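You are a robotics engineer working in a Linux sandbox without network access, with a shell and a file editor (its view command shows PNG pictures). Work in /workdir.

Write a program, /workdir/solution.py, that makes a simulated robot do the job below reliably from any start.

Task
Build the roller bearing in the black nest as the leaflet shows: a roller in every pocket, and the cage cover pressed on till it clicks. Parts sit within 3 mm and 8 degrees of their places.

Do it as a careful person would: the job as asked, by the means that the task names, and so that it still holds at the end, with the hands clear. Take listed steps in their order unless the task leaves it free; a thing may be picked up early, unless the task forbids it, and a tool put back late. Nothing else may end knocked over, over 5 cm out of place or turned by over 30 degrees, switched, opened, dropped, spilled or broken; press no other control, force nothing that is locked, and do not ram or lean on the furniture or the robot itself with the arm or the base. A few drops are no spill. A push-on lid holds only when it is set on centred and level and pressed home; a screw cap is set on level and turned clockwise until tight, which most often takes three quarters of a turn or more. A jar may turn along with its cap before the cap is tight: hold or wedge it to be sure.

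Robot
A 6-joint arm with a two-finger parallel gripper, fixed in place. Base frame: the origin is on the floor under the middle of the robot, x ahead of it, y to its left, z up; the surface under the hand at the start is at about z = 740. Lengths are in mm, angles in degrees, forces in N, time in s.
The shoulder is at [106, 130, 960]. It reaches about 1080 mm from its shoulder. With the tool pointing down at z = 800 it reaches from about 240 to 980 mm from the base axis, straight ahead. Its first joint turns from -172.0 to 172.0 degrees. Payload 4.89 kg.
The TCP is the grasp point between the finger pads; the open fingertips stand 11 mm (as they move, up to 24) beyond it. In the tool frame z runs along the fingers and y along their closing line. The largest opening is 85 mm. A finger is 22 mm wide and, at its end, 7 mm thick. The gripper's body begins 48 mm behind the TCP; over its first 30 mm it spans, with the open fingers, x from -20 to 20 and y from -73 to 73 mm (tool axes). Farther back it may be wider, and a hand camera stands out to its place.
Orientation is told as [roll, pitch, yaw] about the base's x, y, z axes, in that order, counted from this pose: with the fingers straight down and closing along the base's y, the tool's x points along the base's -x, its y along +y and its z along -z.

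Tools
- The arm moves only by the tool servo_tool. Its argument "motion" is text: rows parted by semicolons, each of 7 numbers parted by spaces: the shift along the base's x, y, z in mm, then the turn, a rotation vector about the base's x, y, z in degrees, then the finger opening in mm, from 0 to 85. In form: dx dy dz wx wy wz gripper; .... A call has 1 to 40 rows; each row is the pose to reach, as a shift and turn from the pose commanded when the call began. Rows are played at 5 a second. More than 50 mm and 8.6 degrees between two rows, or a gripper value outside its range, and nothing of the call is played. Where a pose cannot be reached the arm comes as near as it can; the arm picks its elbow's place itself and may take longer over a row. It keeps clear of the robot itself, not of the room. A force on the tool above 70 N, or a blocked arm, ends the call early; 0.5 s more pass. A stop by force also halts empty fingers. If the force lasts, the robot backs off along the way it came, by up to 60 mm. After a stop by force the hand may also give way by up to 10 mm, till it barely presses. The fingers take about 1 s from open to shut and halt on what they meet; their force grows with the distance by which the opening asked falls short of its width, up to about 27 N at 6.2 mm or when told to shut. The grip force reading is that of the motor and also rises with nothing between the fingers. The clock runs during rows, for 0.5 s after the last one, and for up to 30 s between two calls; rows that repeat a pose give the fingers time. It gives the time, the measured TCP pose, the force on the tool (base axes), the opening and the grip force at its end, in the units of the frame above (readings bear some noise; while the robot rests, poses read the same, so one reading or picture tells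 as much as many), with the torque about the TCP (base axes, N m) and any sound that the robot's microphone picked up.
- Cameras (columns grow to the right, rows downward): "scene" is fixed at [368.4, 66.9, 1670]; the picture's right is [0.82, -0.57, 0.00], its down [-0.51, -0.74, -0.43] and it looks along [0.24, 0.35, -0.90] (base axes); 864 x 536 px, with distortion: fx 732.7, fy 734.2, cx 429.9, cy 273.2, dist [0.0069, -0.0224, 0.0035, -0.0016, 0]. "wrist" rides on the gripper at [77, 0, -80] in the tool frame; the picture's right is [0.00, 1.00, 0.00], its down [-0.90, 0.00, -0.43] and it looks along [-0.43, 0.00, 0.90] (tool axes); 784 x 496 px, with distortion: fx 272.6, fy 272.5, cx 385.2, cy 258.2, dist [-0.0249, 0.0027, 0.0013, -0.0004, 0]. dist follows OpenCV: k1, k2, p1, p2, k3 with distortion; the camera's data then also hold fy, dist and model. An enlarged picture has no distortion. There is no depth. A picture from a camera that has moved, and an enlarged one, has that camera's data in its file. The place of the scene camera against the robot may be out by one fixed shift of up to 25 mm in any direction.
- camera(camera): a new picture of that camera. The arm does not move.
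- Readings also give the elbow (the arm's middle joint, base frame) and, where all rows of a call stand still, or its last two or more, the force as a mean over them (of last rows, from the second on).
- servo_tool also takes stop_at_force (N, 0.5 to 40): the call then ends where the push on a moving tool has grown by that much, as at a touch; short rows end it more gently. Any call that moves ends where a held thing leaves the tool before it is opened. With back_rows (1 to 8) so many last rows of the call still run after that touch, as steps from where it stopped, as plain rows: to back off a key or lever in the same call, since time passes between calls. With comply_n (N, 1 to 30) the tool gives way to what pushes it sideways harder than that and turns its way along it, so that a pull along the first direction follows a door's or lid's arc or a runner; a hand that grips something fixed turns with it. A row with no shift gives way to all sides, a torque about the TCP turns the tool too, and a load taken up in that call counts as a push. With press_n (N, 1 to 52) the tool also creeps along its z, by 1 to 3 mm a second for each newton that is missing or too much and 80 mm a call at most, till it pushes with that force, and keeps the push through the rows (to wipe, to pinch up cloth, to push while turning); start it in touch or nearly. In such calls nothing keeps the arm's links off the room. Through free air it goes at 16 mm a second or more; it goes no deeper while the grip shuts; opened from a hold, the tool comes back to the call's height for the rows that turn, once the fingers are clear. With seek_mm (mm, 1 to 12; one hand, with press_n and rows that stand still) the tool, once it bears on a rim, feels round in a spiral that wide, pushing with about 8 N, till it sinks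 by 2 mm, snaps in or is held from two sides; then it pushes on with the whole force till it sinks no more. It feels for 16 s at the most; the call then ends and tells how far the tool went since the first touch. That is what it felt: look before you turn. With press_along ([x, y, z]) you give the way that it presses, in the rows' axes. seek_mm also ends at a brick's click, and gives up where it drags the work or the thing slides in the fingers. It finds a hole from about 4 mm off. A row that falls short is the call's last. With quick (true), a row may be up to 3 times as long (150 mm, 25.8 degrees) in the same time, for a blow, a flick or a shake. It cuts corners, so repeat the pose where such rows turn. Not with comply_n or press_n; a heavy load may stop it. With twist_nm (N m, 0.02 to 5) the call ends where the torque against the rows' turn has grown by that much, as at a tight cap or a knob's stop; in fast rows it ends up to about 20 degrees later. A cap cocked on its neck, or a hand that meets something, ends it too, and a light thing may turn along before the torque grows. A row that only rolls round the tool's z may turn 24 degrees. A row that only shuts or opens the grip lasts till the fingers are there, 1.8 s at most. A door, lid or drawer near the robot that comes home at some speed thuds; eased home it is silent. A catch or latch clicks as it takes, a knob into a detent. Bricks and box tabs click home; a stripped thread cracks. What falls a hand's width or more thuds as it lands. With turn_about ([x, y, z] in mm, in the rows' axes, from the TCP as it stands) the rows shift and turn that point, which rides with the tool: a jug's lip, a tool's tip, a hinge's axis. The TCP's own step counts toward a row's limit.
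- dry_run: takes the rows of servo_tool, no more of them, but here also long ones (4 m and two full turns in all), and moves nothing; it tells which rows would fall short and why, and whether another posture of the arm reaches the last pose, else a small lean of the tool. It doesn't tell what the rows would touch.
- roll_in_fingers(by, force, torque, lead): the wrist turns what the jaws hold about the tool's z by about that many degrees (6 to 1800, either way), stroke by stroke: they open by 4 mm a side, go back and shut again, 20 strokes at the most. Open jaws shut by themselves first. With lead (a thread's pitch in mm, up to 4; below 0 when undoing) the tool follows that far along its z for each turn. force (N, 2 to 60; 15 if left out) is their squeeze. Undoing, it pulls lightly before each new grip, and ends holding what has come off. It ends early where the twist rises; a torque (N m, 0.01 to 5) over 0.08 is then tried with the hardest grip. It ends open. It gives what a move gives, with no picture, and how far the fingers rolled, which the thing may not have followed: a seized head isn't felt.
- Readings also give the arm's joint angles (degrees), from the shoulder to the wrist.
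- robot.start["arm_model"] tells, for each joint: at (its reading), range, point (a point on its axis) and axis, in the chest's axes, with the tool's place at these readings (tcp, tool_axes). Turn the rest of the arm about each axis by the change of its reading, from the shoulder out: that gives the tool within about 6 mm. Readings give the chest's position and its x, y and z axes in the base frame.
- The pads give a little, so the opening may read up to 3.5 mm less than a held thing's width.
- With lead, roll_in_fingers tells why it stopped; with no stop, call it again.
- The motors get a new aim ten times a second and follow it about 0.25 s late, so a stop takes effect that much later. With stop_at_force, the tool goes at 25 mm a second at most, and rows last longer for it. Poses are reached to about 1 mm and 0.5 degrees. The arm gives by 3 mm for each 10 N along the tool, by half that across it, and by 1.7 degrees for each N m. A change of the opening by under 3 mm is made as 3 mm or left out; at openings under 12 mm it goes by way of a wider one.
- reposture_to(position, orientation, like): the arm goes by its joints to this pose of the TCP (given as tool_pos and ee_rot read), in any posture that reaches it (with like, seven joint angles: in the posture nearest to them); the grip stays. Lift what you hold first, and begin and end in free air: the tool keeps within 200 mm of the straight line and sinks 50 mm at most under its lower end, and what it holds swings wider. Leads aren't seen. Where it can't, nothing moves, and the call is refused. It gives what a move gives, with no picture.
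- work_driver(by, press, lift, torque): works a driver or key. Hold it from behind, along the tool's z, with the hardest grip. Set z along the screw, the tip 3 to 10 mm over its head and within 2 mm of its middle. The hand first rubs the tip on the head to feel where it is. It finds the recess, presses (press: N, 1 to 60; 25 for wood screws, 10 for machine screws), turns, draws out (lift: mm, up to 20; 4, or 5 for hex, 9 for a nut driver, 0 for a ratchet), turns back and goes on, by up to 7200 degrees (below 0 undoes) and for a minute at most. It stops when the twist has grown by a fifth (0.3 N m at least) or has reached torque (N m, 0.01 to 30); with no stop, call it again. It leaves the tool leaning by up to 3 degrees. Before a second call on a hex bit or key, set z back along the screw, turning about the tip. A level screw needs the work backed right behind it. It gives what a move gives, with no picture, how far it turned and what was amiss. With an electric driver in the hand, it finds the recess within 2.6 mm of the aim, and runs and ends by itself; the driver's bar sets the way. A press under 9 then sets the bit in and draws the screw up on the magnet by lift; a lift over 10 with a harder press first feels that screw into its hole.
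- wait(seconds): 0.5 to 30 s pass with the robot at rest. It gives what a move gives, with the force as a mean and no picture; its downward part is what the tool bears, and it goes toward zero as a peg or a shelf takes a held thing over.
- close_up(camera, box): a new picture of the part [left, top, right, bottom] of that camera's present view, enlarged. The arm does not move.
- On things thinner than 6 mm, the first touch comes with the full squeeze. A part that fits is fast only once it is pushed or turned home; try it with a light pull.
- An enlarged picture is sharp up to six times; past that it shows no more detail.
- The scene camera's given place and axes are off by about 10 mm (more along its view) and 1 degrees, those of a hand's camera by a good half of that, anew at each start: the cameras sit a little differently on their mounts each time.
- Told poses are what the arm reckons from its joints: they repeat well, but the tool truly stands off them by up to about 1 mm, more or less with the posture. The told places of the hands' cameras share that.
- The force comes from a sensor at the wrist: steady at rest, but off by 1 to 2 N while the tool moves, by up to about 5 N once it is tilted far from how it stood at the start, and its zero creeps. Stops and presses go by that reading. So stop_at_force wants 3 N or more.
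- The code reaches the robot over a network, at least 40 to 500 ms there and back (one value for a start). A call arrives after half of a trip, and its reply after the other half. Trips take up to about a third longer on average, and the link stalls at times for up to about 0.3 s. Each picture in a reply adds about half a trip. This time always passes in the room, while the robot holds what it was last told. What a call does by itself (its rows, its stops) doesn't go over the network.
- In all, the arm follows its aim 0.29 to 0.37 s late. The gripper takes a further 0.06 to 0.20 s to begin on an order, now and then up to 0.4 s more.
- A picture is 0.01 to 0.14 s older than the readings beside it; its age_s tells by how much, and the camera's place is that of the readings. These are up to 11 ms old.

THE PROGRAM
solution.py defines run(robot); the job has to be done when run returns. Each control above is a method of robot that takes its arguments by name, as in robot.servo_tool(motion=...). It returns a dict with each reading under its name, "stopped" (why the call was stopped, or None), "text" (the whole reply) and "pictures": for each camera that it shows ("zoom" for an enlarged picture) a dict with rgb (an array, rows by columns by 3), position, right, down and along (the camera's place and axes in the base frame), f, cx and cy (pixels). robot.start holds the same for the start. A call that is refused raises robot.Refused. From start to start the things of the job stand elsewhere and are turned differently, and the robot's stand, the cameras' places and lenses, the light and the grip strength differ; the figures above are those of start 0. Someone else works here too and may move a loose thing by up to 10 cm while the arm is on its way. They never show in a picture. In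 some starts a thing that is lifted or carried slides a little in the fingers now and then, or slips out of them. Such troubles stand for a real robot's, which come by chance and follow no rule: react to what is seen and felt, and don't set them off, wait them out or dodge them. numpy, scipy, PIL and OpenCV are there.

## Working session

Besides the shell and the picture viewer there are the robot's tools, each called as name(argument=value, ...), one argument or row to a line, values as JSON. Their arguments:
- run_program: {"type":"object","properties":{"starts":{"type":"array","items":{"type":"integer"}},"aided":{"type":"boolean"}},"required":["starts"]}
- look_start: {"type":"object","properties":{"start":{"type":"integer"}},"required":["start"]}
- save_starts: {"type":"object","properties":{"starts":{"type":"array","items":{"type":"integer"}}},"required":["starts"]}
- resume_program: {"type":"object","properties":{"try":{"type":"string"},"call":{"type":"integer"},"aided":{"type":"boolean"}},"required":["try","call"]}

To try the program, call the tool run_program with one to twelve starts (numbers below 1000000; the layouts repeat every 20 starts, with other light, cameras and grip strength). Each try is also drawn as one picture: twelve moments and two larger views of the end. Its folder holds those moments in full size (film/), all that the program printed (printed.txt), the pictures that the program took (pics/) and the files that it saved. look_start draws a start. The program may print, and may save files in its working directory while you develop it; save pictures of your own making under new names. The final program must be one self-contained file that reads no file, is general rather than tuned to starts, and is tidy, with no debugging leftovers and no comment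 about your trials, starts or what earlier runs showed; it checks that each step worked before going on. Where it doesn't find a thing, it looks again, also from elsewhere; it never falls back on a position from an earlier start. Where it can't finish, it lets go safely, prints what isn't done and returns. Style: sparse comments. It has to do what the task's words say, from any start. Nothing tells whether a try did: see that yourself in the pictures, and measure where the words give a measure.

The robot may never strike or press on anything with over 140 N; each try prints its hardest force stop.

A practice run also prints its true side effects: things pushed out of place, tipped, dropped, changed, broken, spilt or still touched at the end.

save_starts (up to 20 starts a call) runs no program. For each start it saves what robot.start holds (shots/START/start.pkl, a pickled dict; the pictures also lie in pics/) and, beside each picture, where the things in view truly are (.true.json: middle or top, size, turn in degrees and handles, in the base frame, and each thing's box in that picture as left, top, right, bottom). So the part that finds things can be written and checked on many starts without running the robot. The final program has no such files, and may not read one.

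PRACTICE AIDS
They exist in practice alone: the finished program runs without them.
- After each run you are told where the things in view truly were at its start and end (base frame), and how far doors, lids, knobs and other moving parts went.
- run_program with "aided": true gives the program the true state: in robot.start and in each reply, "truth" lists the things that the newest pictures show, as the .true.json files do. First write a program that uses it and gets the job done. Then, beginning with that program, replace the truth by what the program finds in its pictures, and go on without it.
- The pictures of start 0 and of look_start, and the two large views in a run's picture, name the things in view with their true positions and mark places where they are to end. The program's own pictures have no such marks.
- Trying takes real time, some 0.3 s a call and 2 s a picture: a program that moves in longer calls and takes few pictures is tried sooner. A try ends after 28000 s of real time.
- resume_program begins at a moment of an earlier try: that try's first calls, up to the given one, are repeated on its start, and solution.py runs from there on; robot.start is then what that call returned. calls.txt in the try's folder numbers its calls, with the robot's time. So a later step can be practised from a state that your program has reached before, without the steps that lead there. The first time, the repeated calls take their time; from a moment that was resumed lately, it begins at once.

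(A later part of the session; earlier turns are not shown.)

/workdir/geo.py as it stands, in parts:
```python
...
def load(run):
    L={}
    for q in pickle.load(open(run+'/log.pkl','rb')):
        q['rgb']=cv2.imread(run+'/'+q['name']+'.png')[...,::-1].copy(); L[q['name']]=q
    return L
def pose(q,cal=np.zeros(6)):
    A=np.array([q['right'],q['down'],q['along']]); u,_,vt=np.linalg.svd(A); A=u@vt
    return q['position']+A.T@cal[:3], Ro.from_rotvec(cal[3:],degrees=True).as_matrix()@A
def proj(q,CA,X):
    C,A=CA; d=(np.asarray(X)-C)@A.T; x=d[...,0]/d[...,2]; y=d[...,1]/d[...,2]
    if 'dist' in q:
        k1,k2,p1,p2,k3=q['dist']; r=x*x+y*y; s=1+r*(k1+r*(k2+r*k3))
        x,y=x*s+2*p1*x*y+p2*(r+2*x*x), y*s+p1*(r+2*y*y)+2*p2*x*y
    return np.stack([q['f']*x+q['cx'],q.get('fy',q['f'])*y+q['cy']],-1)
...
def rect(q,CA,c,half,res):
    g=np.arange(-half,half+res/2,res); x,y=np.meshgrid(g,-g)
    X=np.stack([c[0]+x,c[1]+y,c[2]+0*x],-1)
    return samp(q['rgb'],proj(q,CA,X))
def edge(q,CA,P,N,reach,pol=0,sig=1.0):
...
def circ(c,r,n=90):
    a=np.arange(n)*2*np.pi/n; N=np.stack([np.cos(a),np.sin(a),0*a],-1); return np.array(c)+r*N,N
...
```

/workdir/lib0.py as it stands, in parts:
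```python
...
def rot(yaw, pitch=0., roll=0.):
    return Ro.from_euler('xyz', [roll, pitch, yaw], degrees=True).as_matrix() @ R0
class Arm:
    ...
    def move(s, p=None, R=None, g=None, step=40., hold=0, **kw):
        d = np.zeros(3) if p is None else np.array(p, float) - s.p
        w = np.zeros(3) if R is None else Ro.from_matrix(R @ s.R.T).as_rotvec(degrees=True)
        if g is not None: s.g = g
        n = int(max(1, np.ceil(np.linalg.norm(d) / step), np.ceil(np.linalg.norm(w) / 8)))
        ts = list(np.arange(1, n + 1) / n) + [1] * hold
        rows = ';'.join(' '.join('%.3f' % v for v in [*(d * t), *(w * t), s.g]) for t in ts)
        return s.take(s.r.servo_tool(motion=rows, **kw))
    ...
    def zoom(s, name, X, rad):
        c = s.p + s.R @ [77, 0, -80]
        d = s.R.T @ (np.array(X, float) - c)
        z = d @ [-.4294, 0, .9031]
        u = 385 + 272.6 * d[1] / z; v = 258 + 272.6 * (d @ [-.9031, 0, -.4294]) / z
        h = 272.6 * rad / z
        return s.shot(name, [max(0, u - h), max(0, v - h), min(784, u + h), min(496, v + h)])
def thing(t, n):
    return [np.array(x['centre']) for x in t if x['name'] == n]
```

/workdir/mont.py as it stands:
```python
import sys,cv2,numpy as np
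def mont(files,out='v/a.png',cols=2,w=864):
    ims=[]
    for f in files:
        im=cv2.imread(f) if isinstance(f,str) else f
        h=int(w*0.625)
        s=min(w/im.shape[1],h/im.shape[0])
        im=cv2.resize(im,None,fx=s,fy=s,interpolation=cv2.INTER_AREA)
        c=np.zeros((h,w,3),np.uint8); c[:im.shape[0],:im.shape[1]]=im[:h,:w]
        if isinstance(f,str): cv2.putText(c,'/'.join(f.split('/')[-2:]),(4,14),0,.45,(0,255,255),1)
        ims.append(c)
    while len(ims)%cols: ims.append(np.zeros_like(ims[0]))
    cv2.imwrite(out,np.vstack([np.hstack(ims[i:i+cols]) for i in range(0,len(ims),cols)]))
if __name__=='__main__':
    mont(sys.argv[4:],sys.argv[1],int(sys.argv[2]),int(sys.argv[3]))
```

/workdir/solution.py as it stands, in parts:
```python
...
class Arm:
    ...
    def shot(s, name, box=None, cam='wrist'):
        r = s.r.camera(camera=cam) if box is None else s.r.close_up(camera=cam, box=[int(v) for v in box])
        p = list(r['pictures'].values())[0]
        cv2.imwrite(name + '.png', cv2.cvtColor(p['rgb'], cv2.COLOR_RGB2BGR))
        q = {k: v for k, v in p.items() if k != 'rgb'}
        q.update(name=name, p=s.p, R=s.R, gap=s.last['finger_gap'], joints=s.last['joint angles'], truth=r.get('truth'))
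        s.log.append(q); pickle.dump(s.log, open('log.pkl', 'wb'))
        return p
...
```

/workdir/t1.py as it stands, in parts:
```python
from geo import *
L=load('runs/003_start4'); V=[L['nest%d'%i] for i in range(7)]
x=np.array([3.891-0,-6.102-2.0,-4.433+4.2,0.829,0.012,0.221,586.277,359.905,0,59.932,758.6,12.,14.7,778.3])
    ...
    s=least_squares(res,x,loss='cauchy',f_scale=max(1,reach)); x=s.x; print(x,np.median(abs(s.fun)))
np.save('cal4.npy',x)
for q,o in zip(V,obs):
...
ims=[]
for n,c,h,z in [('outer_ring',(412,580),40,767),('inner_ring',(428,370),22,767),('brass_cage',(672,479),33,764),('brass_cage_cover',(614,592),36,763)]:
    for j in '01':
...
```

```bash
cd /workdir; cat > t3.py <<'EOF'
from geo import *
L=load('runs/003_start4'); cal=np.load('cal4.npy')
def fit(names,c,circles,reach=.45,vis=None):
    V=[L[n] for n in names]
    x=np.array([*c]+[v for cc in circles for v in cc[:2]],float); x0=x.copy()
    def model(x): return [circ([x[0],x[1],x[3+2*i]],x[2+2*i],120) for i in range(len(circles))]
    for rc in (reach*1.5,reach,reach,reach*.7):
        obs=[]
        for q in V:
            CA=pose(q,cal[:6]); o=[]
            for j,(P,N) in enumerate(model(x)):
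                p,n,ok,s=edge(q,CA,P,N,rc)
                d=P-CA[0]; f=(d*N).sum(1)/-d[:,2]
                lo,hi=circles[j][2:4]; ok&=(f>lo)&(f<hi)&(s>8)
                o.append((p,n,ok))
            obs.append(o)
        def res(x):
            r=[(x-x0)[2:]*.3]
            for q,o in zip(V,obs):
                CA=pose(q,cal[:6])
                for (P,N),(p,n,ok) in zip(model(x),o): r.append(((proj(q,CA,P)-p)*n).sum(1)[ok])
            return np.concatenate(r)
        s=least_squares(res,x,loss='cauchy',f_scale=.7); x=s.x
    print(names[0],x[:2],[tuple(v.round(2).tolist()) for v in x[2:].reshape(-1,2)],np.median(abs(s.fun)))
    return x
I=9
fit(['outer_ring0','outer_ring1'],(411.5,579.7),[(35,767,-I,I),(32.2,767,-I,I),(31.2,766,-.3,I),(36,766,-I,.3),(31.2,740,-I,-.1)])
fit(['inner_ring0','inner_ring1'],(427.8,370),[(17.7,767,-I,I),(15.9,767,-I,I),(15,766,-.3,I),(18.6,766,-I,.3)])
fit(['brass_cage_cover0','brass_cage_cover1'],(614,592),[(28.5,763,-I,I),(19.8,763,-I,I),(16.5,760,-I,I)])
fit(['steel_roller0','steel_roller1'],(439.8,478),[(5,760,-I,I),(6,759,-I,.3)])
fit(['nest%d'%i for i in range(7)],cal[6:8],[(38.5,764,0.2,I),(36.4,762,0.2,I),(36.4,759.3,0.2,I),(43,764,-I,-.2),(43,759.3,-I,-.2)],.8)
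ims=[]
for n,c,h,z in [('outer_ring',(412,580),40,767),('inner_ring',(428,370),22,767),('brass_cage',(672,479),33,764),('steel_roller',(440,478),9,760)]:
    for j in '01':
        q=L[n+j]; ims.append(rect(q,pose(q,cal[:6]),[*c,z],h,h/225)[:450,:450,::-1])
cv2.imwrite('v/a.png',np.vstack([np.hstack(ims[0::2]),np.hstack(ims[1::2])]))
q=L['brass_cage1']; a=rect(q,pose(q,cal[:6]),[672,479,764],32,.08)[:800,:800,::-1]
q=L['brass_cage0']; b=rect(q,pose(q,cal[:6]),[672,479,764],32,.08)[:800,:800,::-1]
cv2.imwrite('v/b.png',np.hstack([a,b]))
EOF
python3 t3.py
```

```text
outer_ring0 [410.885 579.656] [(34.98, 767.61), (31.62, 767.6), (30.6, 766.58), (35.56, 765.15), (31.03, 740.24)] 0.2656135059841724
inner_ring0 [427.84  369.512] [(17.94, 766.2), (15.45, 765.84), (15.4, 766.73), (18.04, 765.21)] 0.6843316316300453
brass_cage_cover0 [612.959 591.308] [(28.38, 763.79), (19.91, 764.18), (16.98, 760.78)] 0.28650968932079707
steel_roller0 [439.951 478.044] [(5.15, 759.68), (6.03, 758.68)] 0.34417843261136816
nest0 [586.301 359.868] [(38.03, 765.03), (36.47, 760.08), (36.48, 760.07), (43.13, 764.68), (38.67, 743.62)] 0.2887112149703023
```

View /workdir/v/b.png

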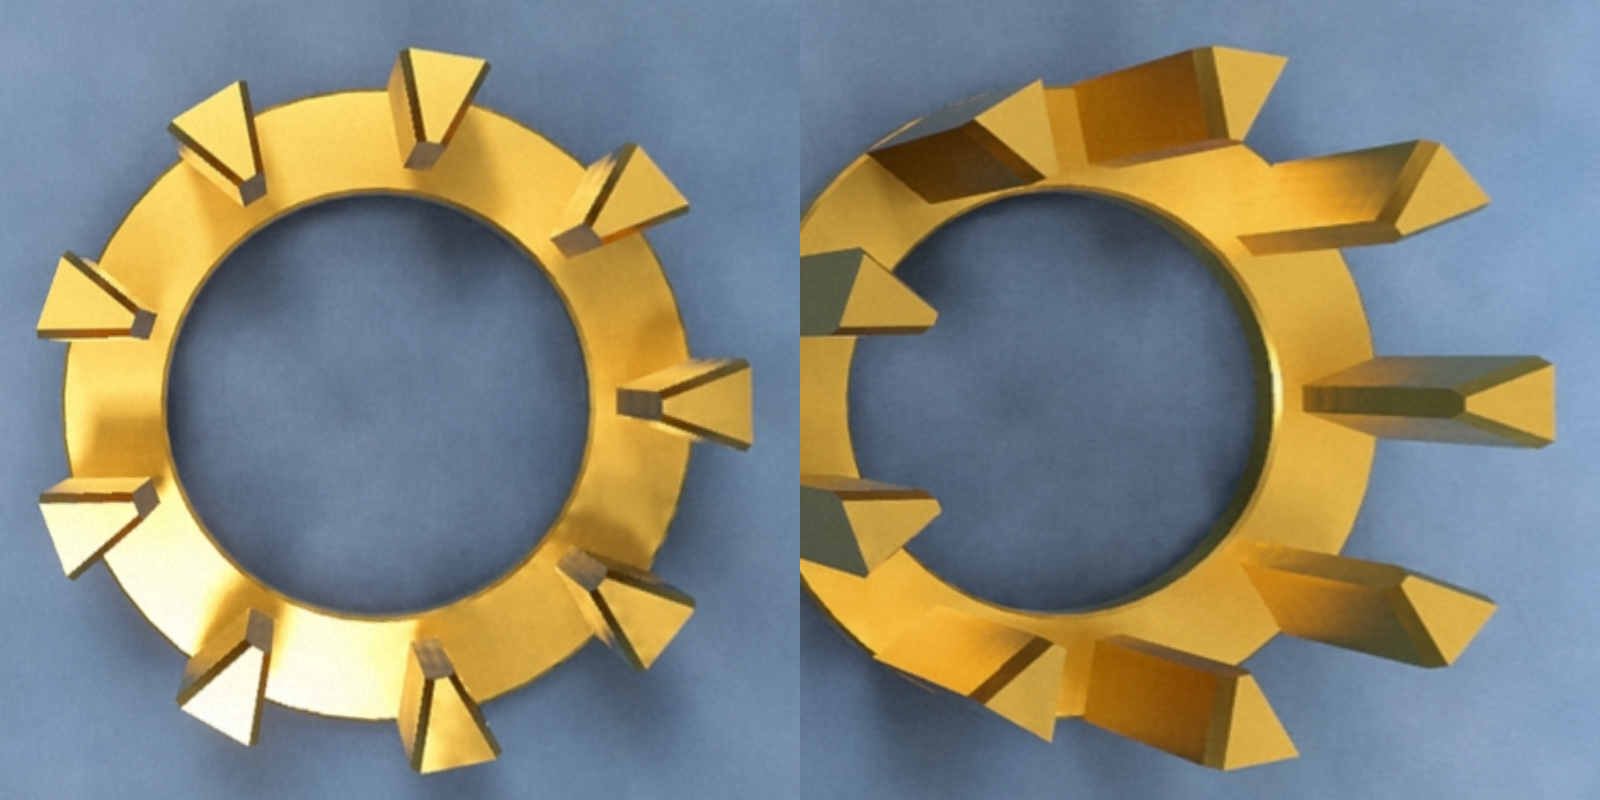

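```bash
cd /workdir; cat lib0.py > solution.py; cat >> solution.py <<'EOF'
def tipl(g): return np.interp(g, [0, 12, 24, 37, 58, 72, 85], [23.9, 24.1, 23.8, 23, 19.6, 15.7, 11.1])
class Arm2(Arm):
    def __init__(s, robot):
        super().__init__(robot); s.cp = s.p.copy(); s.cR = s.R.copy(); s.sync()
    def sync(s):
        p = s.r.close_up(camera='wrist', box=[300, 200, 470, 310])['pictures']['zoom']
        s.cp, s.cR = s.tool(p)
    def tool(s, p):
        A = np.array([p['right'], p['down'], p['along']]); u, _, vt = np.linalg.svd(A); A = u @ vt
        B = np.array([[0, 1, 0], [-.9028, 0, -.4301], [-.4301, 0, .9028]])
        R = A.T @ B
        return p['position'] - R @ [77.1, 0, -79.8], R
    def go(s, p=None, R=None, g=None, **kw):
        P, Q = s.p, s.R
        s.p, s.R = s.cp.copy(), s.cR.copy()
        r = s.move(p, R, g, **kw)
        if r['stopped']: s.cp = s.p.copy(); print('   stopped', r['stopped'][:70], r['tool_pos'], r['contact_force'])
        elif p is not None: s.cp = np.array(p, float)
        if R is not None: s.cR = R
        return r
def run(robot):
    a = Arm2(robot); T = robot.start['truth']
    N = np.array([586.3, 359.9, 0])
    for k, d in enumerate([(0,0,0),(.3,0,0),(.6,0,0),(.9,0,0),(.6,0,0),(.3,0,0),(0,0,0),(0,.5,0),(0,1,0),(0,.5,0),(0,0,0),(0,0,.5),(0,0,0),(30,30,30),(0,0,0),(-30,-30,30),(0,0,0)]):
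        a.go(N + [0, 0, 830] + d, rot(0))
        p = a.zoom('m%d' % k, N + [0, 0, 765], 60) if k not in (13, 15) else None
        if p: print(d, (a.tool(p)[0] - N - [0, 0, 830]).round(2), (a.p - N - [0, 0, 830]).round(2))
    def put(name, c, top, w, d, op, yaw, dest, ztip, rel):
        R = rot(yaw)
        a.go([a.cp[0], a.cp[1], 850]); a.go([c[0], c[1], 850], R, g=op, hold=2)
        a.go([c[0], c[1], top - d + tipl(w)], step=20, hold=1)
        r = a.go(g=0 if w < 20 else w - 10, hold=3); print(name, 'grip', r['finger_gap'], r['finger_force'], r['contact_force'], r['torque'])
        r = a.go([c[0], c[1], 850], step=20); print('  lifted', r['finger_gap'], r['contact_force'])
        a.go([dest[0], dest[1], 850], rot(0))
        a.go([dest[0], dest[1], ztip + tipl(w) + 25], step=20)
        a.zoom(name + '_held', a.p + [0, 0, -30], max(w / 2 + 12, 22))
        r = a.go([dest[0], dest[1], ztip + tipl(w)], step=2, stop_at_force=6); print('  down', r['tool_pos'], r['contact_force'], r['finger_gap'])
        r = a.go(g=rel, hold=3); print('  open', r['finger_gap'], r['contact_force'], r.get('sound'), [k for k in r if k not in a.r.start])
        a.go([dest[0], dest[1], 850], step=20, g=rel)
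        a.go([N[0] + 77, N[1], 850])
        a.zoom(name + '_done', N + [0, 0, 780], 42)
        print([(t['name'], t['centre'], t['yaw'], t['tilt'], t['foot_top_z']) for t in a.log[-1]['truth'] if np.hypot(*(t['centre'] - N)[:2]) < 50])
    put('outer', (410.9, 579.7), 767, 72, 17, 85, 0, N, 769.5, 85)
    put('cage', (671.4, 478.1), 764, 57.5, 6, 72, 10.7, N, 788, 66)
    put('inner', (427.8, 369.5), 767, 37.2, 8, 50, 0, N, 788, 44)
    for k, c in enumerate(thing(T, 'steel roller')):
        an = np.radians(-10 + 20 + 40 * k)
        put('r%d' % k, c, 760, 12, 7, 26, 0, N + 24.8 * np.array([np.cos(an), np.sin(an), 0]), 788, 19)
    put('cover', (613, 591.3), 763, 58, 5, 72, 0, N, 788, 66)
EOF
```

```text
(no output)
```

run_program(
  starts=[4],
  aided=true,
)

```text
start 4: the program ran to its end; ended at 274 s after 202 calls; force stops 0; side effects: none; picture: runs/004_start4/film.png
truly, at the start (base frame, mm): outer ring middle [412.0, 580.0, 753.0], turned 78.0 degrees; inner ring middle [428.0, 370.0, 753.0], turned 70.0 degrees; brass cage middle [672.0, 479.0, 752.0], turned 21.0 degrees; steel roller middle [440.0, 478.0, 750.0], turned 148.0 degrees; steel roller middle [714.0, 396.0, 750.0], turned -132.0 degrees; steel roller middle [699.0, 156.0, 750.0], turned 174.0 degrees; steel roller middle [544.0, 456.0, 750.0], turned 150.0 degrees; steel roller middle [606.0, 80.0, 750.0], turned 0.0 degrees; steel roller middle [434.0, 313.0, 750.0], turned 40.0 degrees; steel roller middle [488.0, 244.0, 750.0], turned 54.0 degrees; steel roller middle [482.0, 461.0, 750.0], turned 55.0 degrees; steel roller middle [731.0, 307.0, 750.0], turned 141.0 degrees; brass cage cover middle [614.0, 592.0, 760.0], turned -119.0 degrees; bearing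 nest middle [587.0, 360.0, 761.0], turned -90.0 degrees; ring pedestal middle [614.0, 592.0, 750.0], turned -119.0 degrees; roller holder middle [607.0, 170.0, 747.0], turned -90.0 degrees
truly, at the end (base frame, mm): outer ring middle [587.0, 360.0, 773.0], turned 77.0 degrees; inner ring middle [586.0, 360.0, 773.0], turned 71.0 degrees; brass cage middle [588.0, 360.0, 772.0], turned 10.0 degrees; steel roller middle [611.0, 364.0, 773.0], turned 147.0 degrees; steel roller middle [603.0, 379.0, 773.0], turned -121.0 degrees; steel roller middle [588.0, 385.0, 773.0], turned 164.0 degrees; steel roller middle [572.0, 379.0, 773.0], turned 145.0 degrees; steel roller middle [563.0, 364.0, 773.0], turned -1.0 degrees; steel roller middle [566.0, 348.0, 773.0], turned 33.0 degrees; steel roller middle [580.0, 337.0, 773.0], turned 57.0 degrees; steel roller middle [596.0, 337.0, 773.0], turned 54.0 degrees; steel roller middle [608.0, 348.0, 773.0], turned 148.0 degrees; brass cage cover middle [588.0, 360.0, 788.0], turned -119.0 degrees; bearing nest middle [587.0, 360.0, 761.0], turned -90.0 degrees; leaflet middle [874.0, 368.0, 873.0], turned -89.0 degrees; roller holder middle [607.0, 170.0, 747.0], turned -90.0 degrees
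348.0, 773.0], 33.0, 0, [763.0, 783.0]), ('steel roller', [578.0, 337.0, 773.0], 60.0, 0, [763.0, 783.0]), ('steel roller', [596.0, 337.0, 773.0], 54.0, 0, [763.0, 783.0]), ('bearing nest', [587.0, 360.0, 761.0], -90.0, 0, [740.0, 783.0])]
r8 grip 12.1 35.0 [-0.8, 0.1, 0.3] [-0.02, -0.1, 0.04]
  lifted 12.1 [0.2, -0.2, -0.4]
  down [607.8, 347.5, 812.1] [-0.1, -0.1, 0.0] 12.1
  open 18.7 [0.1, -0.1, 0.1] None ['mean force', "joints allow a turn about the tool's z of"]
[('outer ring', [587.0, 360.0, 773.0], 77.0, 0, [760.0, 787.0]), ('inner ring', [586.0, 360.0, 773.0], 71.0, 0, [760.0, 787.0]), ('brass cage', [586.0, 360.0, 772.0], 10.0, 0, [760.0, 784.0]), ('steel roller', [610.0, 364.0, 773.0], 147.0, 0, [763.0, 783.0]), ('steel roller', [602.0, 379.0, 773.0], -121.0, 0, [763.0, 783.0]), ('steel roller', [586.0, 384.0, 773.0], 163.0, 0, [763.0, 783.0]), ('steel roller', [571.0, 379.0, 773.0], 144.0, 0, [763.0, 783.0]), ('steel roller', [562.0, 364.0, 773.0], -2.0, 0, [763.0, 783.0]), ('steel roller', [565.0, 348.0, 773.0], 33.0, 0, [763.0, 783.0]), ('steel roller', [578.0, 337.0, 773.0], 59.0, 0, [763.0, 783.0]), ('steel roller', [595.0, 337.0, 773.0], 53.0, 0, [763.0, 783.0]), ('steel roller', [608.0, 347.0, 773.0], 147.0, 0, [763.0, 783.0]), ('bearing nest', [587.0, 360.0, 761.0], -90.0, 0, [740.0, 783.0])]
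cover grip 58.1 31.4 [0.0, 0.3, 0.9] [-0.05, 0.0, 0.03]
  lifted 58.1 [0.3, -0.2, -1.0]
  down [586.6, 360.0, 807.5] [-0.2, -0.2, -0.4] 58.1
  open 65.9 [0.1, -0.2, 0.1] None ['mean force', "joints allow a turn about the tool's z of"]
[('outer ring', [587.0, 360.0, 773.0], 77.0, 0, [760.0, 787.0]), ('inner ring', [586.0, 360.0, 773.0], 71.0, 0, [760.0, 787.0]), ('brass cage', [588.0, 360.0, 772.0], 10.0, 0, [760.0, 784.0]), ('steel roller', [611.0, 364.0, 773.0], 147.0, 0, [763.0, 783.0]), ('steel roller', [603.0, 379.0, 773.0], -121.0, 0, [763.0, 783.0]), ('steel roller', [588.0, 385.0, 773.0], 164.0, 0, [763.0, 783.0]), ('steel roller', [572.0, 379.0, 773.0], 145.0, 0, [763.0, 783.0]), ('steel roller', [563.0, 364.0, 773.0], -1.0, 0, [763.0, 783.0]), ('steel roller', [566.0, 348.0, 773.0], 33.0, 0, [763.0, 783.0]), ('steel roller', [580.0, 337.0, 773.0], 57.0, 0, [763.0, 783.0]), ('steel roller', [596.0, 337.0, 773.0], 54.0, 0, [763.0, 783.0]), ('steel roller', [608.0, 348.0, 773.0], 148.0, 0, [763.0, 783.0]), ('brass cage cover', [588.0, 360.0, 788.0], -119.0, 0, [785.0, 791.0]), ('bearing nest', [587.0, 360.0, 761.0], -90.0, 0, [740.0, 783.0])]
```

```bash
cd /workdir; cut -c1-330 runs/004_start4/printed.txt
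```

```text
(0, 0, 0) [ 0.16 -0.66 -0.34] [ 0.2 -0.2 -0.3]
(0.3, 0, 0) [ 0.   -0.44 -0.2 ] [ 0.  -0.1 -0.3]
(0.6, 0, 0) [ 0.   -0.45 -0.2 ] [ 0.  -0.1 -0.4]
(0.9, 0, 0) [0.91 0.02 0.01] [ 1.2  0.4 -0.2]
(0.6, 0, 0) [0.91 0.03 0.01] [ 1.2  0.4 -0.1]
(0.3, 0, 0) [0.91 0.03 0.01] [ 1.2  0.4 -0.1]
(0, 0, 0) [ 0.01  0.45 -0.09] [ 0.3  0.6 -0.4]
(0, 0.5, 0) [ 0.1   0.45 -0.1 ] [ 0.3  0.6 -0.4]
(0, 1, 0) [ 0.1   0.45 -0.1 ] [ 0.3  0.6 -0.4]
(0, 0.5, 0) [ 0.1   0.45 -0.1 ] [ 0.3  0.6 -0.3]
(0, 0, 0) [ 0.1   0.46 -0.1 ] [ 0.3  0.6 -0.3]
(0, 0, 0.5) [-0.19  0.33  1.01] [0.3 0.4 0.8]
(0, 0, 0) [-0.21  0.26 -0.01] [ 0.1  0.6 -0.2]
(0, 0, 0) [-0.39 -0.22  0.01] [ 0.2 -0.1 -0.1]
(0, 0, 0) [-0.63 -0.25 -0.13] [-0.1  0.   0.1]
outer grip 72.2 31.5 [-0.1, 0.3, 0.3] [-0.08, -0.04, 0.02]
  lifted 72.2 [-0.3, 0.5, -2.8]
  down [586.6, 360.0, 786.1] [-0.1, -0.5, 0.0] 72.2
  open 85.0 [-0.1, -0.1, 0.2] None ['mean force', "joints allow a turn about the tool's z of"]
[('outer ring', [587.0, 360.0, 773.0], 78.0, 0, [760.0, 787.0]), ('bearing nest', [587.0, 360.0, 761.0], -90.0, 0, [740.0, 783.0])]
cage grip 57.3 31.8 [0.3, -0.3, 0.1] [0.01, 0.03, 0.04]
  lifted 57.3 [-0.1, 0.3, -1.5]
  down [586.7, 360.4, 807.7] [0.2, 0.0, -1.1] 57.3
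  open 66.3 [0.1, 0.1, -0.2] None ['mean force', "joints allow a turn about the tool's z of"]
[('outer ring', [587.0, 360.0, 773.0], 78.0, 0, [760.0, 787.0]), ('brass cage', [587.0, 361.0, 772.0], 10.0, 0, [760.0, 784.0]), ('bearing nest', [587.0, 360.0, 761.0], -90.0, 0, [740.0, 783.0])]
inner grip 36.3 29.7 [0.2, 0.3, 0.6] [0.01, 0.03, 0.02]
  lifted 36.3 [0.5, -0.4, -0.7]
  down [586.4, 360.3, 811.6] [0.1, -0.1, -0.6] 36.3
  open 43.7 [0.2, -0.2, -0.2] None ['mean force', "joints allow a turn about the tool's z of"]
[('outer ring', [587.0, 360.0, 773.0], 78.0, 0, [760.0, 787.0]), ('inner ring', [587.0, 360.0, 773.0], 71.0, 0, [760.0, 787.0]), ('brass cage', [587.0, 361.0, 772.0], 10.0, 0, [760.0, 784.0]), ('bearing nest', [587.0, 360.0, 761.0], -90.0, 0, [740.0, 783.0])]
r0 grip 11.7 34.9 [-0.1, 0.0, 0.8] [0.02, 0.01, 0.05]
  lifted 11.7 [0.3, 0.1, -0.9]
  down [610.7, 364.1, 812.6] [0.4, 0.1, -0.5] 11.7
  open 18.7 [0.5, -0.1, 0.1] None ['mean force', "joints allow a turn about the tool's z of"]
[('outer ring', [587.0, 360.0, 773.0], 78.0, 0, [760.0, 787.0]), ('inner ring', [587.0, 360.0, 773.0], 71.0, 0, [760.0, 787.0]), ('brass cage', [588.0, 360.0, 772.0], 10.0, 0, [760.0, 784.0]), ('steel roller', [612.0, 364.0, 773.0], 146.0, 0, [763.0, 783.0]), ('bearing nest', [587.0, 360.0, 761.0], -90.0, 0, [740.0, 783.0])]
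r1 grip 12.1 34.6 [0.2, 0.2, 0.1] [-0.02, 0.03, 0.03]
  lifted 12.1 [0.1, 0.1, -0.5]
  down [602.2, 378.8, 812.1] [-0.4, 0.0, -0.2] 12.1
  open 19.1 [0.0, 0.3, -0.1] None ['mean force', "joints allow a turn about the tool's z of"]
[('outer ring', [587.0, 360.0, 773.0], 78.0, 0, [760.0, 787.0]), ('inner ring', [586.0, 360.0, 773.0], 71.0, 0, [760.0, 787.0]), ('brass cage', [587.0, 361.0, 772.0], 10.0, 0, [760.0, 784.0]), ('steel roller', [611.0, 365.0, 773.0], 147.0, 0, [763.0, 783.0]), ('steel roller', [602.0, 379.0, 773.0], -121.0, 0, [763.0, 783.0]), ('
r2 grip 12.1 34.2 [0.0, -0.4, -0.1] [0.07, 0.03, 0.04]
  lifted 12.1 [0.0, 0.3, -0.6]
  down [586.5, 384.8, 811.9] [-0.2, 0.0, -0.1] 12.1
  open 19.1 [0.2, 0.1, -0.1] None ['mean force', "joints allow a turn about the tool's z of"]
[('outer ring', [587.0, 360.0, 773.0], 78.0, 0, [760.0, 787.0]), ('inner ring', [586.0, 360.0, 773.0], 71.0, 0, [760.0, 787.0]), ('brass cage', [587.0, 361.0, 772.0], 11.0, 0, [760.0, 784.0]), ('steel roller', [611.0, 365.0, 773.0], 147.0, 0, [763.0, 783.0]), ('steel roller', [602.0, 379.0, 773.0], -121.0, 0, [763.0, 783.0]), ('
r3 grip 12.1 35.2 [-0.2, 0.2, 0.2] [-0.01, -0.02, 0.02]
  lifted 12.1 [0.1, 0.0, -0.7]
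   stopped stopped in row 11: the force on the tool changed by as much as was ask [570.7, 379.1, 821.9] [0.0, -0.2, -0.8]
  down [570.7, 379.1, 821.9] [0.0, -0.2, -0.8] 12.1
  open 18.7 [0.0, -0.3, -0.7] None ['mean force', "joints allow a turn about the tool's z of"]
[('outer ring', [587.0, 361.0, 773.0], 78.0, 0, [760.0, 787.0]), ('inner ring', [586.0, 360.0, 773.0], 71.0, 0, [760.0, 787.0]), ('brass cage', [587.0, 360.0, 772.0], 12.0, 0, [760.0, 784.0]), ('steel roller', [611.0, 365.0, 773.0], 148.0, 0, [763.0, 783.0]), ('steel roller', [602.0, 379.0, 773.0], -120.0, 0, [763.0, 783.0]), ('
r4 grip 12.1 34.4 [0.1, 0.2, 0.5] [-0.03, 0.0, 0.02]
  lifted 12.1 [-0.1, -0.1, -0.6]
  down [562.0, 363.9, 812.1] [0.3, 0.2, 0.1] 12.1
  open 19.1 [0.2, 0.2, 0.4] None ['mean force', "joints allow a turn about the tool's z of"]
[('outer ring', [587.0, 360.0, 773.0], 77.0, 0, [760.0, 787.0]), ('inner ring', [586.0, 360.0, 773.0], 71.0, 0, [760.0, 787.0]), ('brass cage', [587.0, 360.0, 772.0], 12.0, 0, [760.0, 784.0]), ('steel roller', [611.0, 365.0, 773.0], 148.0, 0, [763.0, 783.0]), ('steel roller', [602.0, 379.0, 773.0], -120.0, 0, [763.0, 783.0]), ('
r5 grip 12.1 34.9 [0.0, -0.2, -0.2] [0.01, -0.01, 0.05]
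  lifted 12.1 [0.2, 0.3, -0.8]
  down [565.0, 347.5, 811.4] [-0.2, -0.2, -0.5] 12.1
  open 19.1 [-0.2, -0.2, -0.6] None ['mean force', "joints allow a turn about the tool's z of"]
[('outer ring', [586.0, 360.0, 773.0], 77.0, 0, [760.0, 787.0]), ('inner ring', [586.0, 360.0, 773.0], 71.0, 0, [760.0, 787.0]), ('brass cage', [587.0, 360.0, 772.0], 11.0, 0, [760.0, 784.0]), ('steel roller', [611.0, 365.0, 773.0], 148.0, 0, [763.0, 783.0]), ('steel roller', [602.0, 379.0, 773.0], -120.0, 0, [763.0, 783.0]), ('
r6 grip 12.1 35.0 [-0.2, 0.1, -0.1] [0.02, 0.0, 0.04]
  lifted 12.1 [0.3, -0.1, -0.8]
  down [578.2, 336.7, 811.9] [0.4, -0.1, 0.1] 12.1
  open 18.7 [0.3, 0.0, 0.5] None ['mean force', "joints allow a turn about the tool's z of"]
[('outer ring', [586.0, 360.0, 773.0], 77.0, 0, [760.0, 787.0]), ('inner ring', [586.0, 360.0, 773.0], 71.0, 0, [760.0, 787.0]), ('brass cage', [586.0, 360.0, 772.0], 11.0, 0, [760.0, 784.0]), ('steel roller', [610.0, 365.0, 773.0], 148.0, 0, [763.0, 783.0]), ('steel roller', [602.0, 379.0, 773.0], -120.0, 0, [763.0, 783.0]), ('
r7 grip 11.7 35.2 [0.2, 0.3, -0.2] [-0.06, 0.04, 0.02]
  lifted 11.7 [0.1, -0.4, -0.6]
  down [594.9, 336.6, 812.3] [-0.3, -0.3, 0.3] 11.7
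  open 18.7 [-0.3, -0.4, 0.5] None ['mean force', "joints allow a turn about the tool's z of"]
[('outer ring', [587.0, 360.0, 773.0], 77.0, 0, [760.0, 787.0]), ('inner ring', [586.0, 360.0, 773.0], 71.0, 0, [760.0, 787.0]), ('brass cage', [586.0, 360.0, 772.0], 11.0, 0, [760.0, 784.0]), ('steel roller', [610.0, 365.0, 773.0], 148.0, 0, [763.0, 783.0]), ('steel roller', [602.0, 379.0, 773.0], -121.0, 0, [763.0, 783.0]), ('
r8 grip 12.1 35.0 [-0.8, 0.1, 0.3] [-0.02, -0.1, 0.04]
  lifted 12.1 [0.2, -0.2, -0.4]
  down [607.8, 347.5, 812.1] [-0.1, -0.1, 0.0] 12.1
  open 18.7 [0.1, -0.1, 0.1] None ['mean force', "joints allow a turn about the tool's z of"]
[('outer ring', [587.0, 360.0, 773.0], 77.0, 0, [760.0, 787.0]), ('inner ring', [586.0, 360.0, 773.0], 71.0, 0, [760.0, 787.0]), ('brass cage', [586.0, 360.0, 772.0], 10.0, 0, [760.0, 784.0]), ('steel roller', [610.0, 364.0, 773.0], 147.0, 0, [763.0, 783.0]), ('steel roller', [602.0, 379.0, 773.0], -121.0, 0, [763.0, 783.0]), ('
cover grip 58.1 31.4 [0.0, 0.3, 0.9] [-0.05, 0.0, 0.03]
  lifted 58.1 [0.3, -0.2, -1.0]
  down [586.6, 360.0, 807.5] [-0.2, -0.2, -0.4] 58.1
  open 65.9 [0.1, -0.2, 0.1] None ['mean force', "joints allow a turn about the tool's z of"]
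[('outer ring', [587.0, 360.0, 773.0], 77.0, 0, [760.0, 787.0]), ('inner ring', [586.0, 360.0, 773.0], 71.0, 0, [760.0, 787.0]), ('brass cage', [588.0, 360.0, 772.0], 10.0, 0, [760.0, 784.0]), ('steel roller', [611.0, 364.0, 773.0], 147.0, 0, [763.0, 783.0]), ('steel roller', [603.0, 379.0, 773.0], -121.0, 0, [763.0, 783.0]), ('
```

```bash
cd /workdir; R=runs/004_start4; python3 mont.py v/a.png 3 600 $R/outer_held.png $R/cage_held.png $R/inner_held.png $R/r0_held.png $R/r6_held.png $R/cover_held.png $R/inner_done.png $R/r4_done.png $R/cover_done.png; cp solution.py exp4.py; python3 - <<'EOF'
s=open('/workdir/exp4.py').read()
s=s[:s.index('def run(robot)')]
open('/workdir/lib1.py','w').write(s)
s+='''
def run(robot):
    r = robot.wait(seconds=.5); robot.start.update({k: v for k, v in r.items()})
    a = Arm2(robot); N = np.array([586.3, 359.9, 0])
    def show(r):
        print(r['tool_pos'], r['contact_force'], r['stopped'], {k: v for k, v in r.items() if k not in ('text','truth','pictures') and k not in robot.start})
        print([(t['name'], t['centre'], t['yaw'], t['tilt'], t['foot_top_z']) for t in r['truth'] if 'cover' in t['name']])
    a.go(N + [0, 0, 830], g=41, hold=3)
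    a.zoom('before', N + [0, 0, 790], 42)
    show(a.go(N + [0, 0, 791 + 22.5 + 2], step=10))
    for k in range(14):
        r = a.go(a.cp - [0, 0, 1], hold=2); show(r)
        if 'click' in r['text']: print(r['text'])
    a.go(N + [0, 0, 830])
    a.zoom('after', N + [0, 0, 790], 42); show(a.r.camera(camera='wrist') | a.last)
'''
open('/workdir/solution.py','w').write(s)
EOF
tail -3 $R/calls.txt
```

```text
200 273.0 s servo_tool
201 274.1 s servo_tool
202 274.2 s close_up
```

View /workdir/v/a.png

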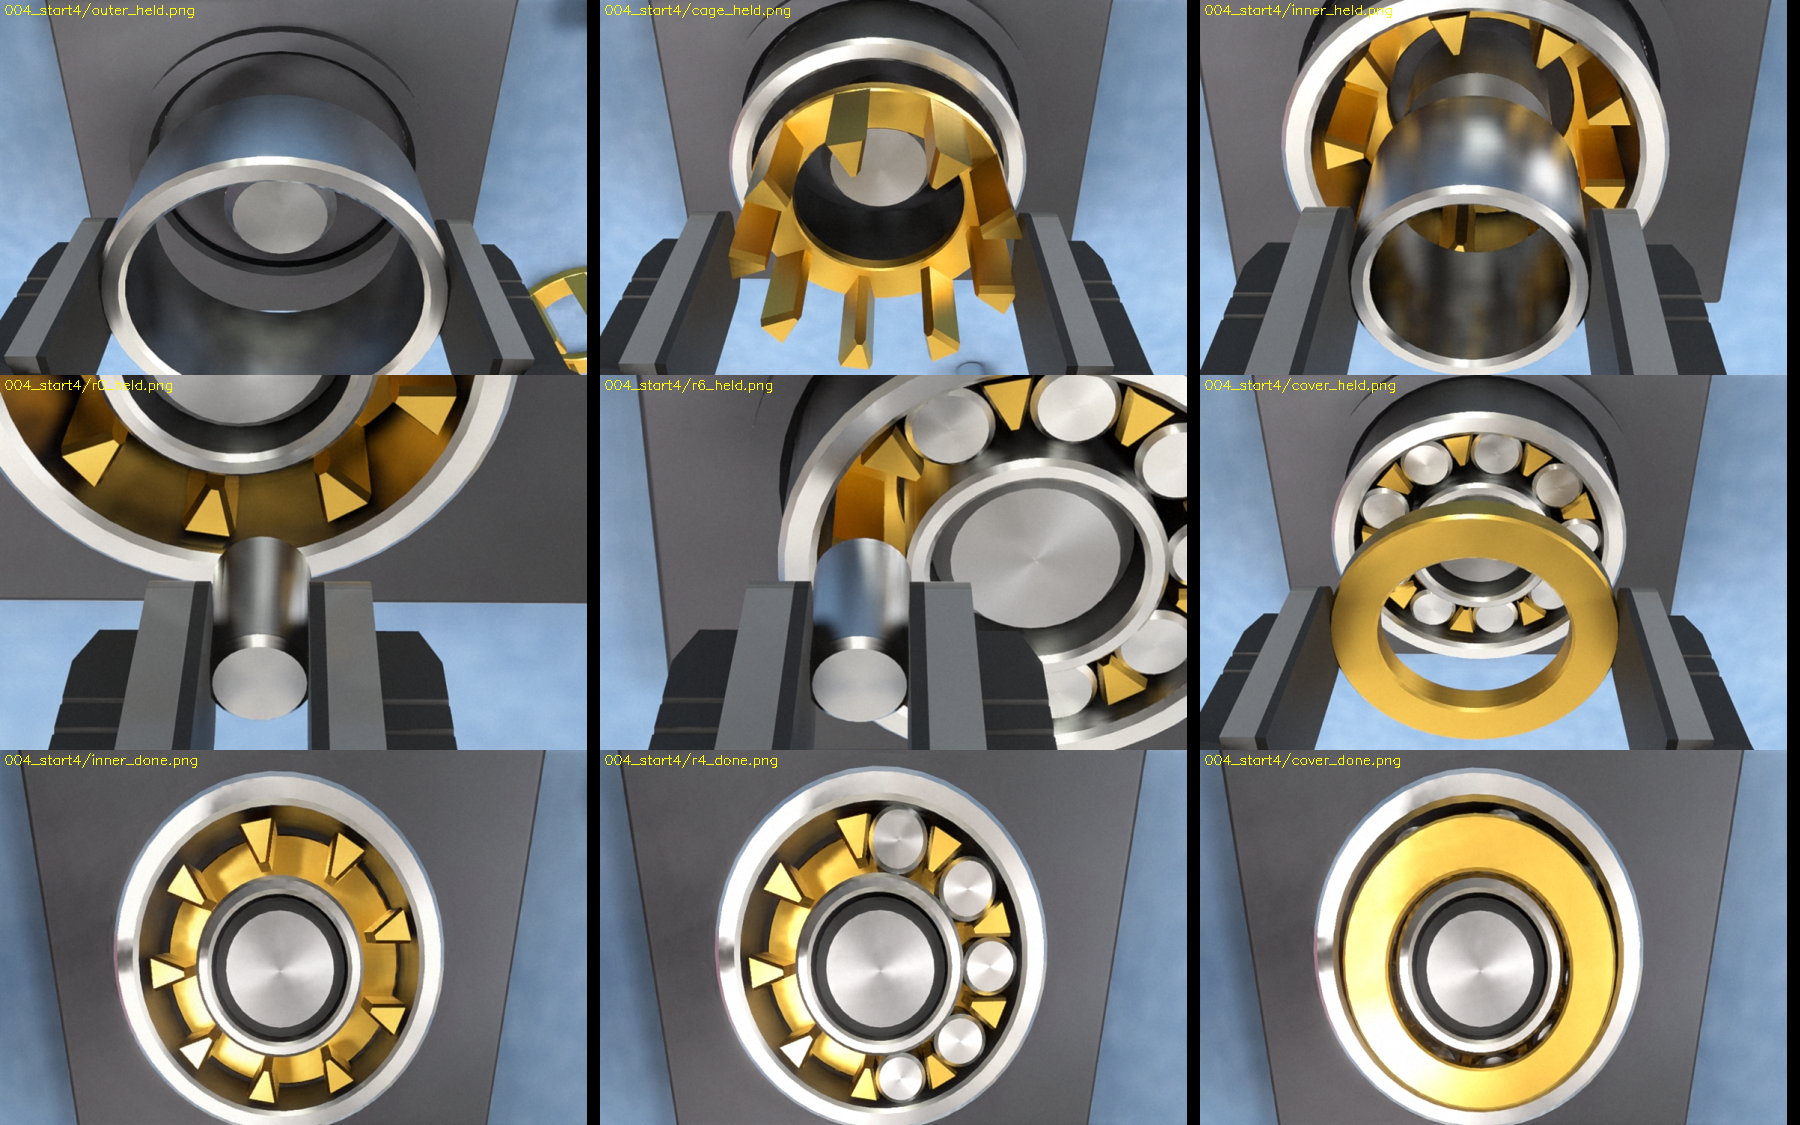

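resume_program(
  try="004_start4",
  call=202,
  aided=true,
)

```text
start 4: the program ran to its end; ended at 300 s after 22 calls; force stops 0; side effects: none; picture: runs/005_start4/film.png
truly, at the start (base frame, mm): outer ring middle [412.0, 580.0, 753.0], turned 78.0 degrees; inner ring middle [428.0, 370.0, 753.0], turned 70.0 degrees; brass cage middle [672.0, 479.0, 752.0], turned 21.0 degrees; steel roller middle [440.0, 478.0, 750.0], turned 148.0 degrees; steel roller middle [714.0, 396.0, 750.0], turned -132.0 degrees; steel roller middle [699.0, 156.0, 750.0], turned 174.0 degrees; steel roller middle [544.0, 456.0, 750.0], turned 150.0 degrees; steel roller middle [606.0, 80.0, 750.0], turned 0.0 degrees; steel roller middle [434.0, 313.0, 750.0], turned 40.0 degrees; steel roller middle [488.0, 244.0, 750.0], turned 54.0 degrees; steel roller middle [482.0, 461.0, 750.0], turned 55.0 degrees; steel roller middle [731.0, 307.0, 750.0], turned 141.0 degrees; brass cage cover middle [614.0, 592.0, 760.0], turned -119.0 degrees; bearing nest middle [587.0, 360.0, 761.0], turned -90.0 degrees; ring pedestal middle [614.0, 592.0, 750.0], turned -119.0 degrees; roller holder middle [607.0, 170.0, 747.0], turned -90.0 degrees
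truly, at the end (base frame, mm): outer ring middle [587.0, 360.0, 773.0], turned 77.0 degrees; inner ring middle [587.0, 360.0, 773.0], turned 71.0 degrees; brass cage middle [588.0, 360.0, 772.0], turned 10.0 degrees; steel roller middle [611.0, 364.0, 773.0], turned 147.0 degrees; steel roller middle [603.0, 379.0, 773.0], turned -121.0 degrees; steel roller middle [588.0, 385.0, 773.0], turned 164.0 degrees; steel roller middle [572.0, 379.0, 773.0], turned 145.0 degrees; steel roller middle [563.0, 364.0, 773.0], turned -1.0 degrees; steel roller middle [566.0, 348.0, 773.0], turned 33.0 degrees; steel roller middle [580.0, 337.0, 773.0], turned 58.0 degrees; steel roller middle [596.0, 337.0, 773.0], turned 54.0 degrees; steel roller middle [608.0, 348.0, 773.0], turned 148.0 degrees; brass cage cover middle [588.0, 360.0, 787.0], turned -119.0 degrees; bearing nest middle [587.0, 360.0, 761.0], turned -90.0 degrees; roller holder middle [607.0, 170.0, 747.0], turned -90.0 degrees; ring pedestal middle [614.0, 592.0, 750.0], turned -119.0 degrees
0.4, 813.3] [-0.4, 0.0, 4.6] None {"joints allow a turn about the tool's z of": [150.0, -190.0]}
[('brass cage cover', [588.0, 360.0, 788.0], -119.0, 0, [785.0, 791.0])]
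[587.1, 360.5, 813.2] [-0.6, -0.2, 6.9] None {"joints allow a turn about the tool's z of": [150.0, -190.0]}
[('brass cage cover', [588.0, 360.0, 788.0], -119.0, 0, [785.0, 791.0])]
[587.2, 360.6, 813.2] [-1.1, -0.5, 9.2] None {"joints allow a turn about the tool's z of": [150.0, -190.0]}
[('brass cage cover', [588.0, 360.0, 788.0], -119.0, 0, [785.0, 791.0])]
[587.4, 360.6, 813.2] [-0.8, -0.4, 8.7] None {"joints allow a turn about the tool's z of": [150.0, -190.0]}
[('brass cage cover', [588.0, 360.0, 788.0], -119.0, 0, [785.0, 791.0])]
[587.5, 360.8, 813.1] [-1.6, -0.8, 11.3] None {"joints allow a turn about the tool's z of": [150.0, -190.0]}
[('brass cage cover', [588.0, 360.0, 788.0], -119.0, 0, [785.0, 791.0])]
[587.6, 360.4, 813.0] [-1.5, -0.2, 13.0] None {"joints allow a turn about the tool's z of": [150.0, -190.0]}
[('brass cage cover', [588.0, 360.0, 788.0], -119.0, 0, [785.0, 791.0])]
[587.5, 360.9, 813.0] [-1.0, -1.0, 15.0] None {"joints allow a turn about the tool's z of": [150.0, -190.0]}
[('brass cage cover', [588.0, 360.0, 788.0], -119.0, 0, [785.0, 791.0])]
[587.6, 360.5, 812.9] [-2.7, -0.4, 17.7] None {"joints allow a turn about the tool's z of": [150.0, -190.0]}
[('brass cage cover', [588.0, 360.0, 788.0], -119.0, 0, [785.0, 791.0])]
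[587.2, 361.0, 812.0] [-4.0, -0.4, 19.9] None {"joints allow a turn about the tool's z of": [150.0, -190.0], 'heard': 'snap'}
[('brass cage cover', [588.0, 360.0, 787.0], -119.0, 0, [784.0, 790.0])]
[587.2, 360.9, 812.0] [-3.6, 0.0, 22.5] None {"joints allow a turn about the tool's z of": [150.0, -190.0]}
[('brass cage cover', [588.0, 360.0, 787.0], -119.0, 0, [784.0, 790.0])]
[587.2, 360.9, 811.9] [-4.0, 0.1, 24.4] None {"joints allow a turn about the tool's z of": [150.0, -190.0]}
[('brass cage cover', [588.0, 360.0, 787.0], -119.0, 0, [784.0, 790.0])]
   stopped stopped in row 1: the held thing left the tool; the commanded pose is  [586.4, 360.0, 829.6] [0.1, -0.2, -0.1]
[586.4, 360.0, 829.6] [0.1, -0.2, -0.1] stopped in row 1: the held thing left the tool; the commanded pose is now the measured one {'taken': '', "joints allow a turn about the tool's z of": [150.0, -190.0], 'stopped in row 1': 'the held thing left the tool; the commanded pose is now the measured one'}
[('brass cage cover', [588.0, 360.0, 787.0], -119.0, 0, [784.0, 790.0])]
```

```bash
cd /workdir; python3 -c "
import json,pickle,numpy as np
for i in range(20):
    d=pickle.load(open(f'shots/{i}/start.pkl','rb'))
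    t=json.load(open(f'shots/{i}/pics/000_scene.true.json'))['things']
    b=d['arm_model']['point'][0]
    print(i,b,[(x['name'][:12],round(np.hypot(x['centre'][0]-b[0],x['centre'][1]-b[1]))) for x in t if np.hypot(x['centre'][0]-b[0],x['centre'][1]-b[1])>880 and x['name']!='oil can'], min(round(np.hypot(x['centre'][0]-b[0],x['centre'][1]-b[1])) for x in t))
"
cat lib1.py > solution.py; cat >> solution.py <<'EOF'
def run(robot):
    a = Arm2(robot)
    c = robot.start['pictures']['scene']
    def px(X):
        d = np.array(X) - c['position']; z = d @ c['along']
        return c['cx'] + c['f'] * (d @ c['right']) / z, c['cy'] + c['f'] * (d @ c['down']) / z
    P = np.array([480., 60, 860])
    v = P - c['position']; az = np.degrees(np.arctan2(v[1], v[0]))
    for name, yaw, g in [('side', az - 90, 85), ('front', az, 85), ('front24', az, 24), ('side24', az - 90, 24)]:
        a.go(P, rot(yaw), g=g, hold=4)
        u, w = px(P + [0, 0, 60])
        a.shot(name, [u - 260, max(0, w - 170), u + 260, w + 160], cam='scene')
    a.go(P + [0, 0, 100], rot(0), g=85)
    for k, y in enumerate((250, 450)):
        a.go([637, y, 960]); a.shot('leaf%d' % k)
    print(robot.dry_run(motion='200 200 -180 0 0 0 85; 150 150 -180 0 0 0 85')['text'])
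    print(a.go([850, 600, 960])['text'])
EOF
```

```text
0 [60.0, 0.0, 0.0] [] 486
1 [60.0, 0.0, 0.0] [('outer ring', 885)] 499
2 [60.0, 0.0, 0.0] [('brass cage', 946)] 441
3 [60.0, 0.0, 0.0] [] 440
4 [60.0, 0.0, 0.0] [] 488
5 [60.0, 0.0, 0.0] [('inner ring', 974), ('brass cage', 921), ('brass cage c', 932)] 474
6 [60.0, 0.0, 0.0] [('brass cage', 930), ('steel roller', 987), ('steel roller', 981)] 580
7 [60.0, 0.0, 0.0] [] 458
8 [60.0, 0.0, 0.0] [('outer ring', 958), ('brass cage c', 918), ('ring pedesta', 918)] 497
9 [60.0, 0.0, 0.0] [('brass cage c', 902)] 477
10 [60.0, 0.0, 0.0] [] 481
11 [60.0, 0.0, 0.0] [] 404
12 [60.0, 0.0, 0.0] [('brass cage', 888)] 539
13 [60.0, 0.0, 0.0] [] 379
14 [60.0, 0.0, 0.0] [] 402
15 [60.0, 0.0, 0.0] [('steel roller', 956), ('steel roller', 921)] 511
16 [60.0, 0.0, 0.0] [] 441
17 [60.0, 0.0, 0.0] [('steel roller', 955)] 553
18 [60.0, 0.0, 0.0] [] 467
19 [60.0, 0.0, 0.0] [] 539
```

run_program(
  starts=[2],
  aided=true,
)

```text
start 2: the program ran to its end; ended at 28 s after 16 calls; force stops 0; side effects: none; picture: runs/006_start2/film.png
truly, at the start (base frame, mm): outer ring middle [705.0, 501.0, 753.0], turned -167.0 degrees; inner ring middle [483.0, 447.0, 753.0], turned -115.0 degrees; brass cage middle [676.0, 718.0, 752.0], turned -6.0 degrees; steel roller middle [756.0, 218.0, 750.0], turned -26.0 degrees; steel roller middle [530.0, 376.0, 750.0], turned -81.0 degrees; steel roller middle [734.0, 39.0, 750.0], turned 86.0 degrees; steel roller middle [737.0, 110.0, 750.0], turned 16.0 degrees; steel roller middle [787.0, 197.0, 750.0], turned -27.0 degrees; steel roller middle [455.0, 195.0, 750.0], turned 107.0 degrees; steel roller middle [807.0, 365.0, 750.0], turned 109.0 degrees; steel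 roller middle [778.0, 462.0, 750.0], turned 46.0 degrees; steel roller middle [568.0, 247.0, 750.0], turned 36.0 degrees; brass cage cover middle [674.0, 611.0, 760.0], turned -85.0 degrees; roller holder middle [657.0, 170.0, 747.0], turned -90.0 degrees; bearing nest middle [637.0, 360.0, 761.0], turned -90.0 degrees
truly, at the end (base frame, mm): outer ring middle [705.0, 501.0, 753.0], turned -167.0 degrees; inner ring middle [483.0, 447.0, 753.0], turned -115.0 degrees; brass cage middle [676.0, 718.0, 752.0], turned -6.0 degrees; steel roller middle [756.0, 218.0, 750.0], turned -26.0 degrees; steel roller middle [530.0, 376.0, 750.0], turned -81.0 degrees; steel roller middle [734.0, 39.0, 750.0], turned 86.0 degrees; steel roller middle [737.0, 110.0, 750.0], turned 16.0 degrees; steel roller middle [787.0, 197.0, 750.0], turned -27.0 degrees; steel roller middle [455.0, 195.0, 750.0], turned 107.0 degrees; steel roller middle [807.0, 365.0, 750.0], turned 109.0 degrees; steel roller middle [778.0, 462.0, 750.0], turned 46.0 degrees; steel roller middle [568.0, 247.0, 750.0], turned 36.0 degrees; brass cage cover middle [674.0, 611.0, 760.0], turned -85.0 degrees; ring pedestal middle [674.0, 611.0, 750.0], turned -85.0 degrees; leaflet middle [931.0, 360.0, 873.0], turned -90.0 degrees; bearing nest middle [637.0, 360.0, 761.0], turned -90.0 degrees
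would fall short: row 1, 2 (row 1: joint 3 at its end (1 is at the shoulder); short by 110.0 mm and 0.0 degrees; no clear posture reaches the last pose from here; it does with the tool turned by [21.0, -21.0, 0.0] degrees about the base axes)
time_s: 27.3
tool_pos: [767.2, 542.0, 959.3]
ee_rot: [0.1, -0.1, 0.1]
contact_force: [-0.1, -0.5, -0.5]
torque: [0.07, -0.01, 0.03]
finger_gap: 84.8
finger_force: 0.1
joint angles: [28.8, 71.7, 0.0, 2.3, 74.1, 90.0, 28.7]
elbow: [410.0, 201.0, 1092.9]
out of reach, approached as far as the arm can: row 5 (row 5: joint 3 at its end (1 is at the shoulder); short by 26.0 mm and 0.0 degrees)
joints allow a turn about the tool's z of: [140.0, -200.0]
chest position: [0.0, 0.0, 959.9]
chest axes: [[1.0, 0.0, 0.0], [0.0, 1.0, 0.0], [0.0, 0.0, 1.0]]
```

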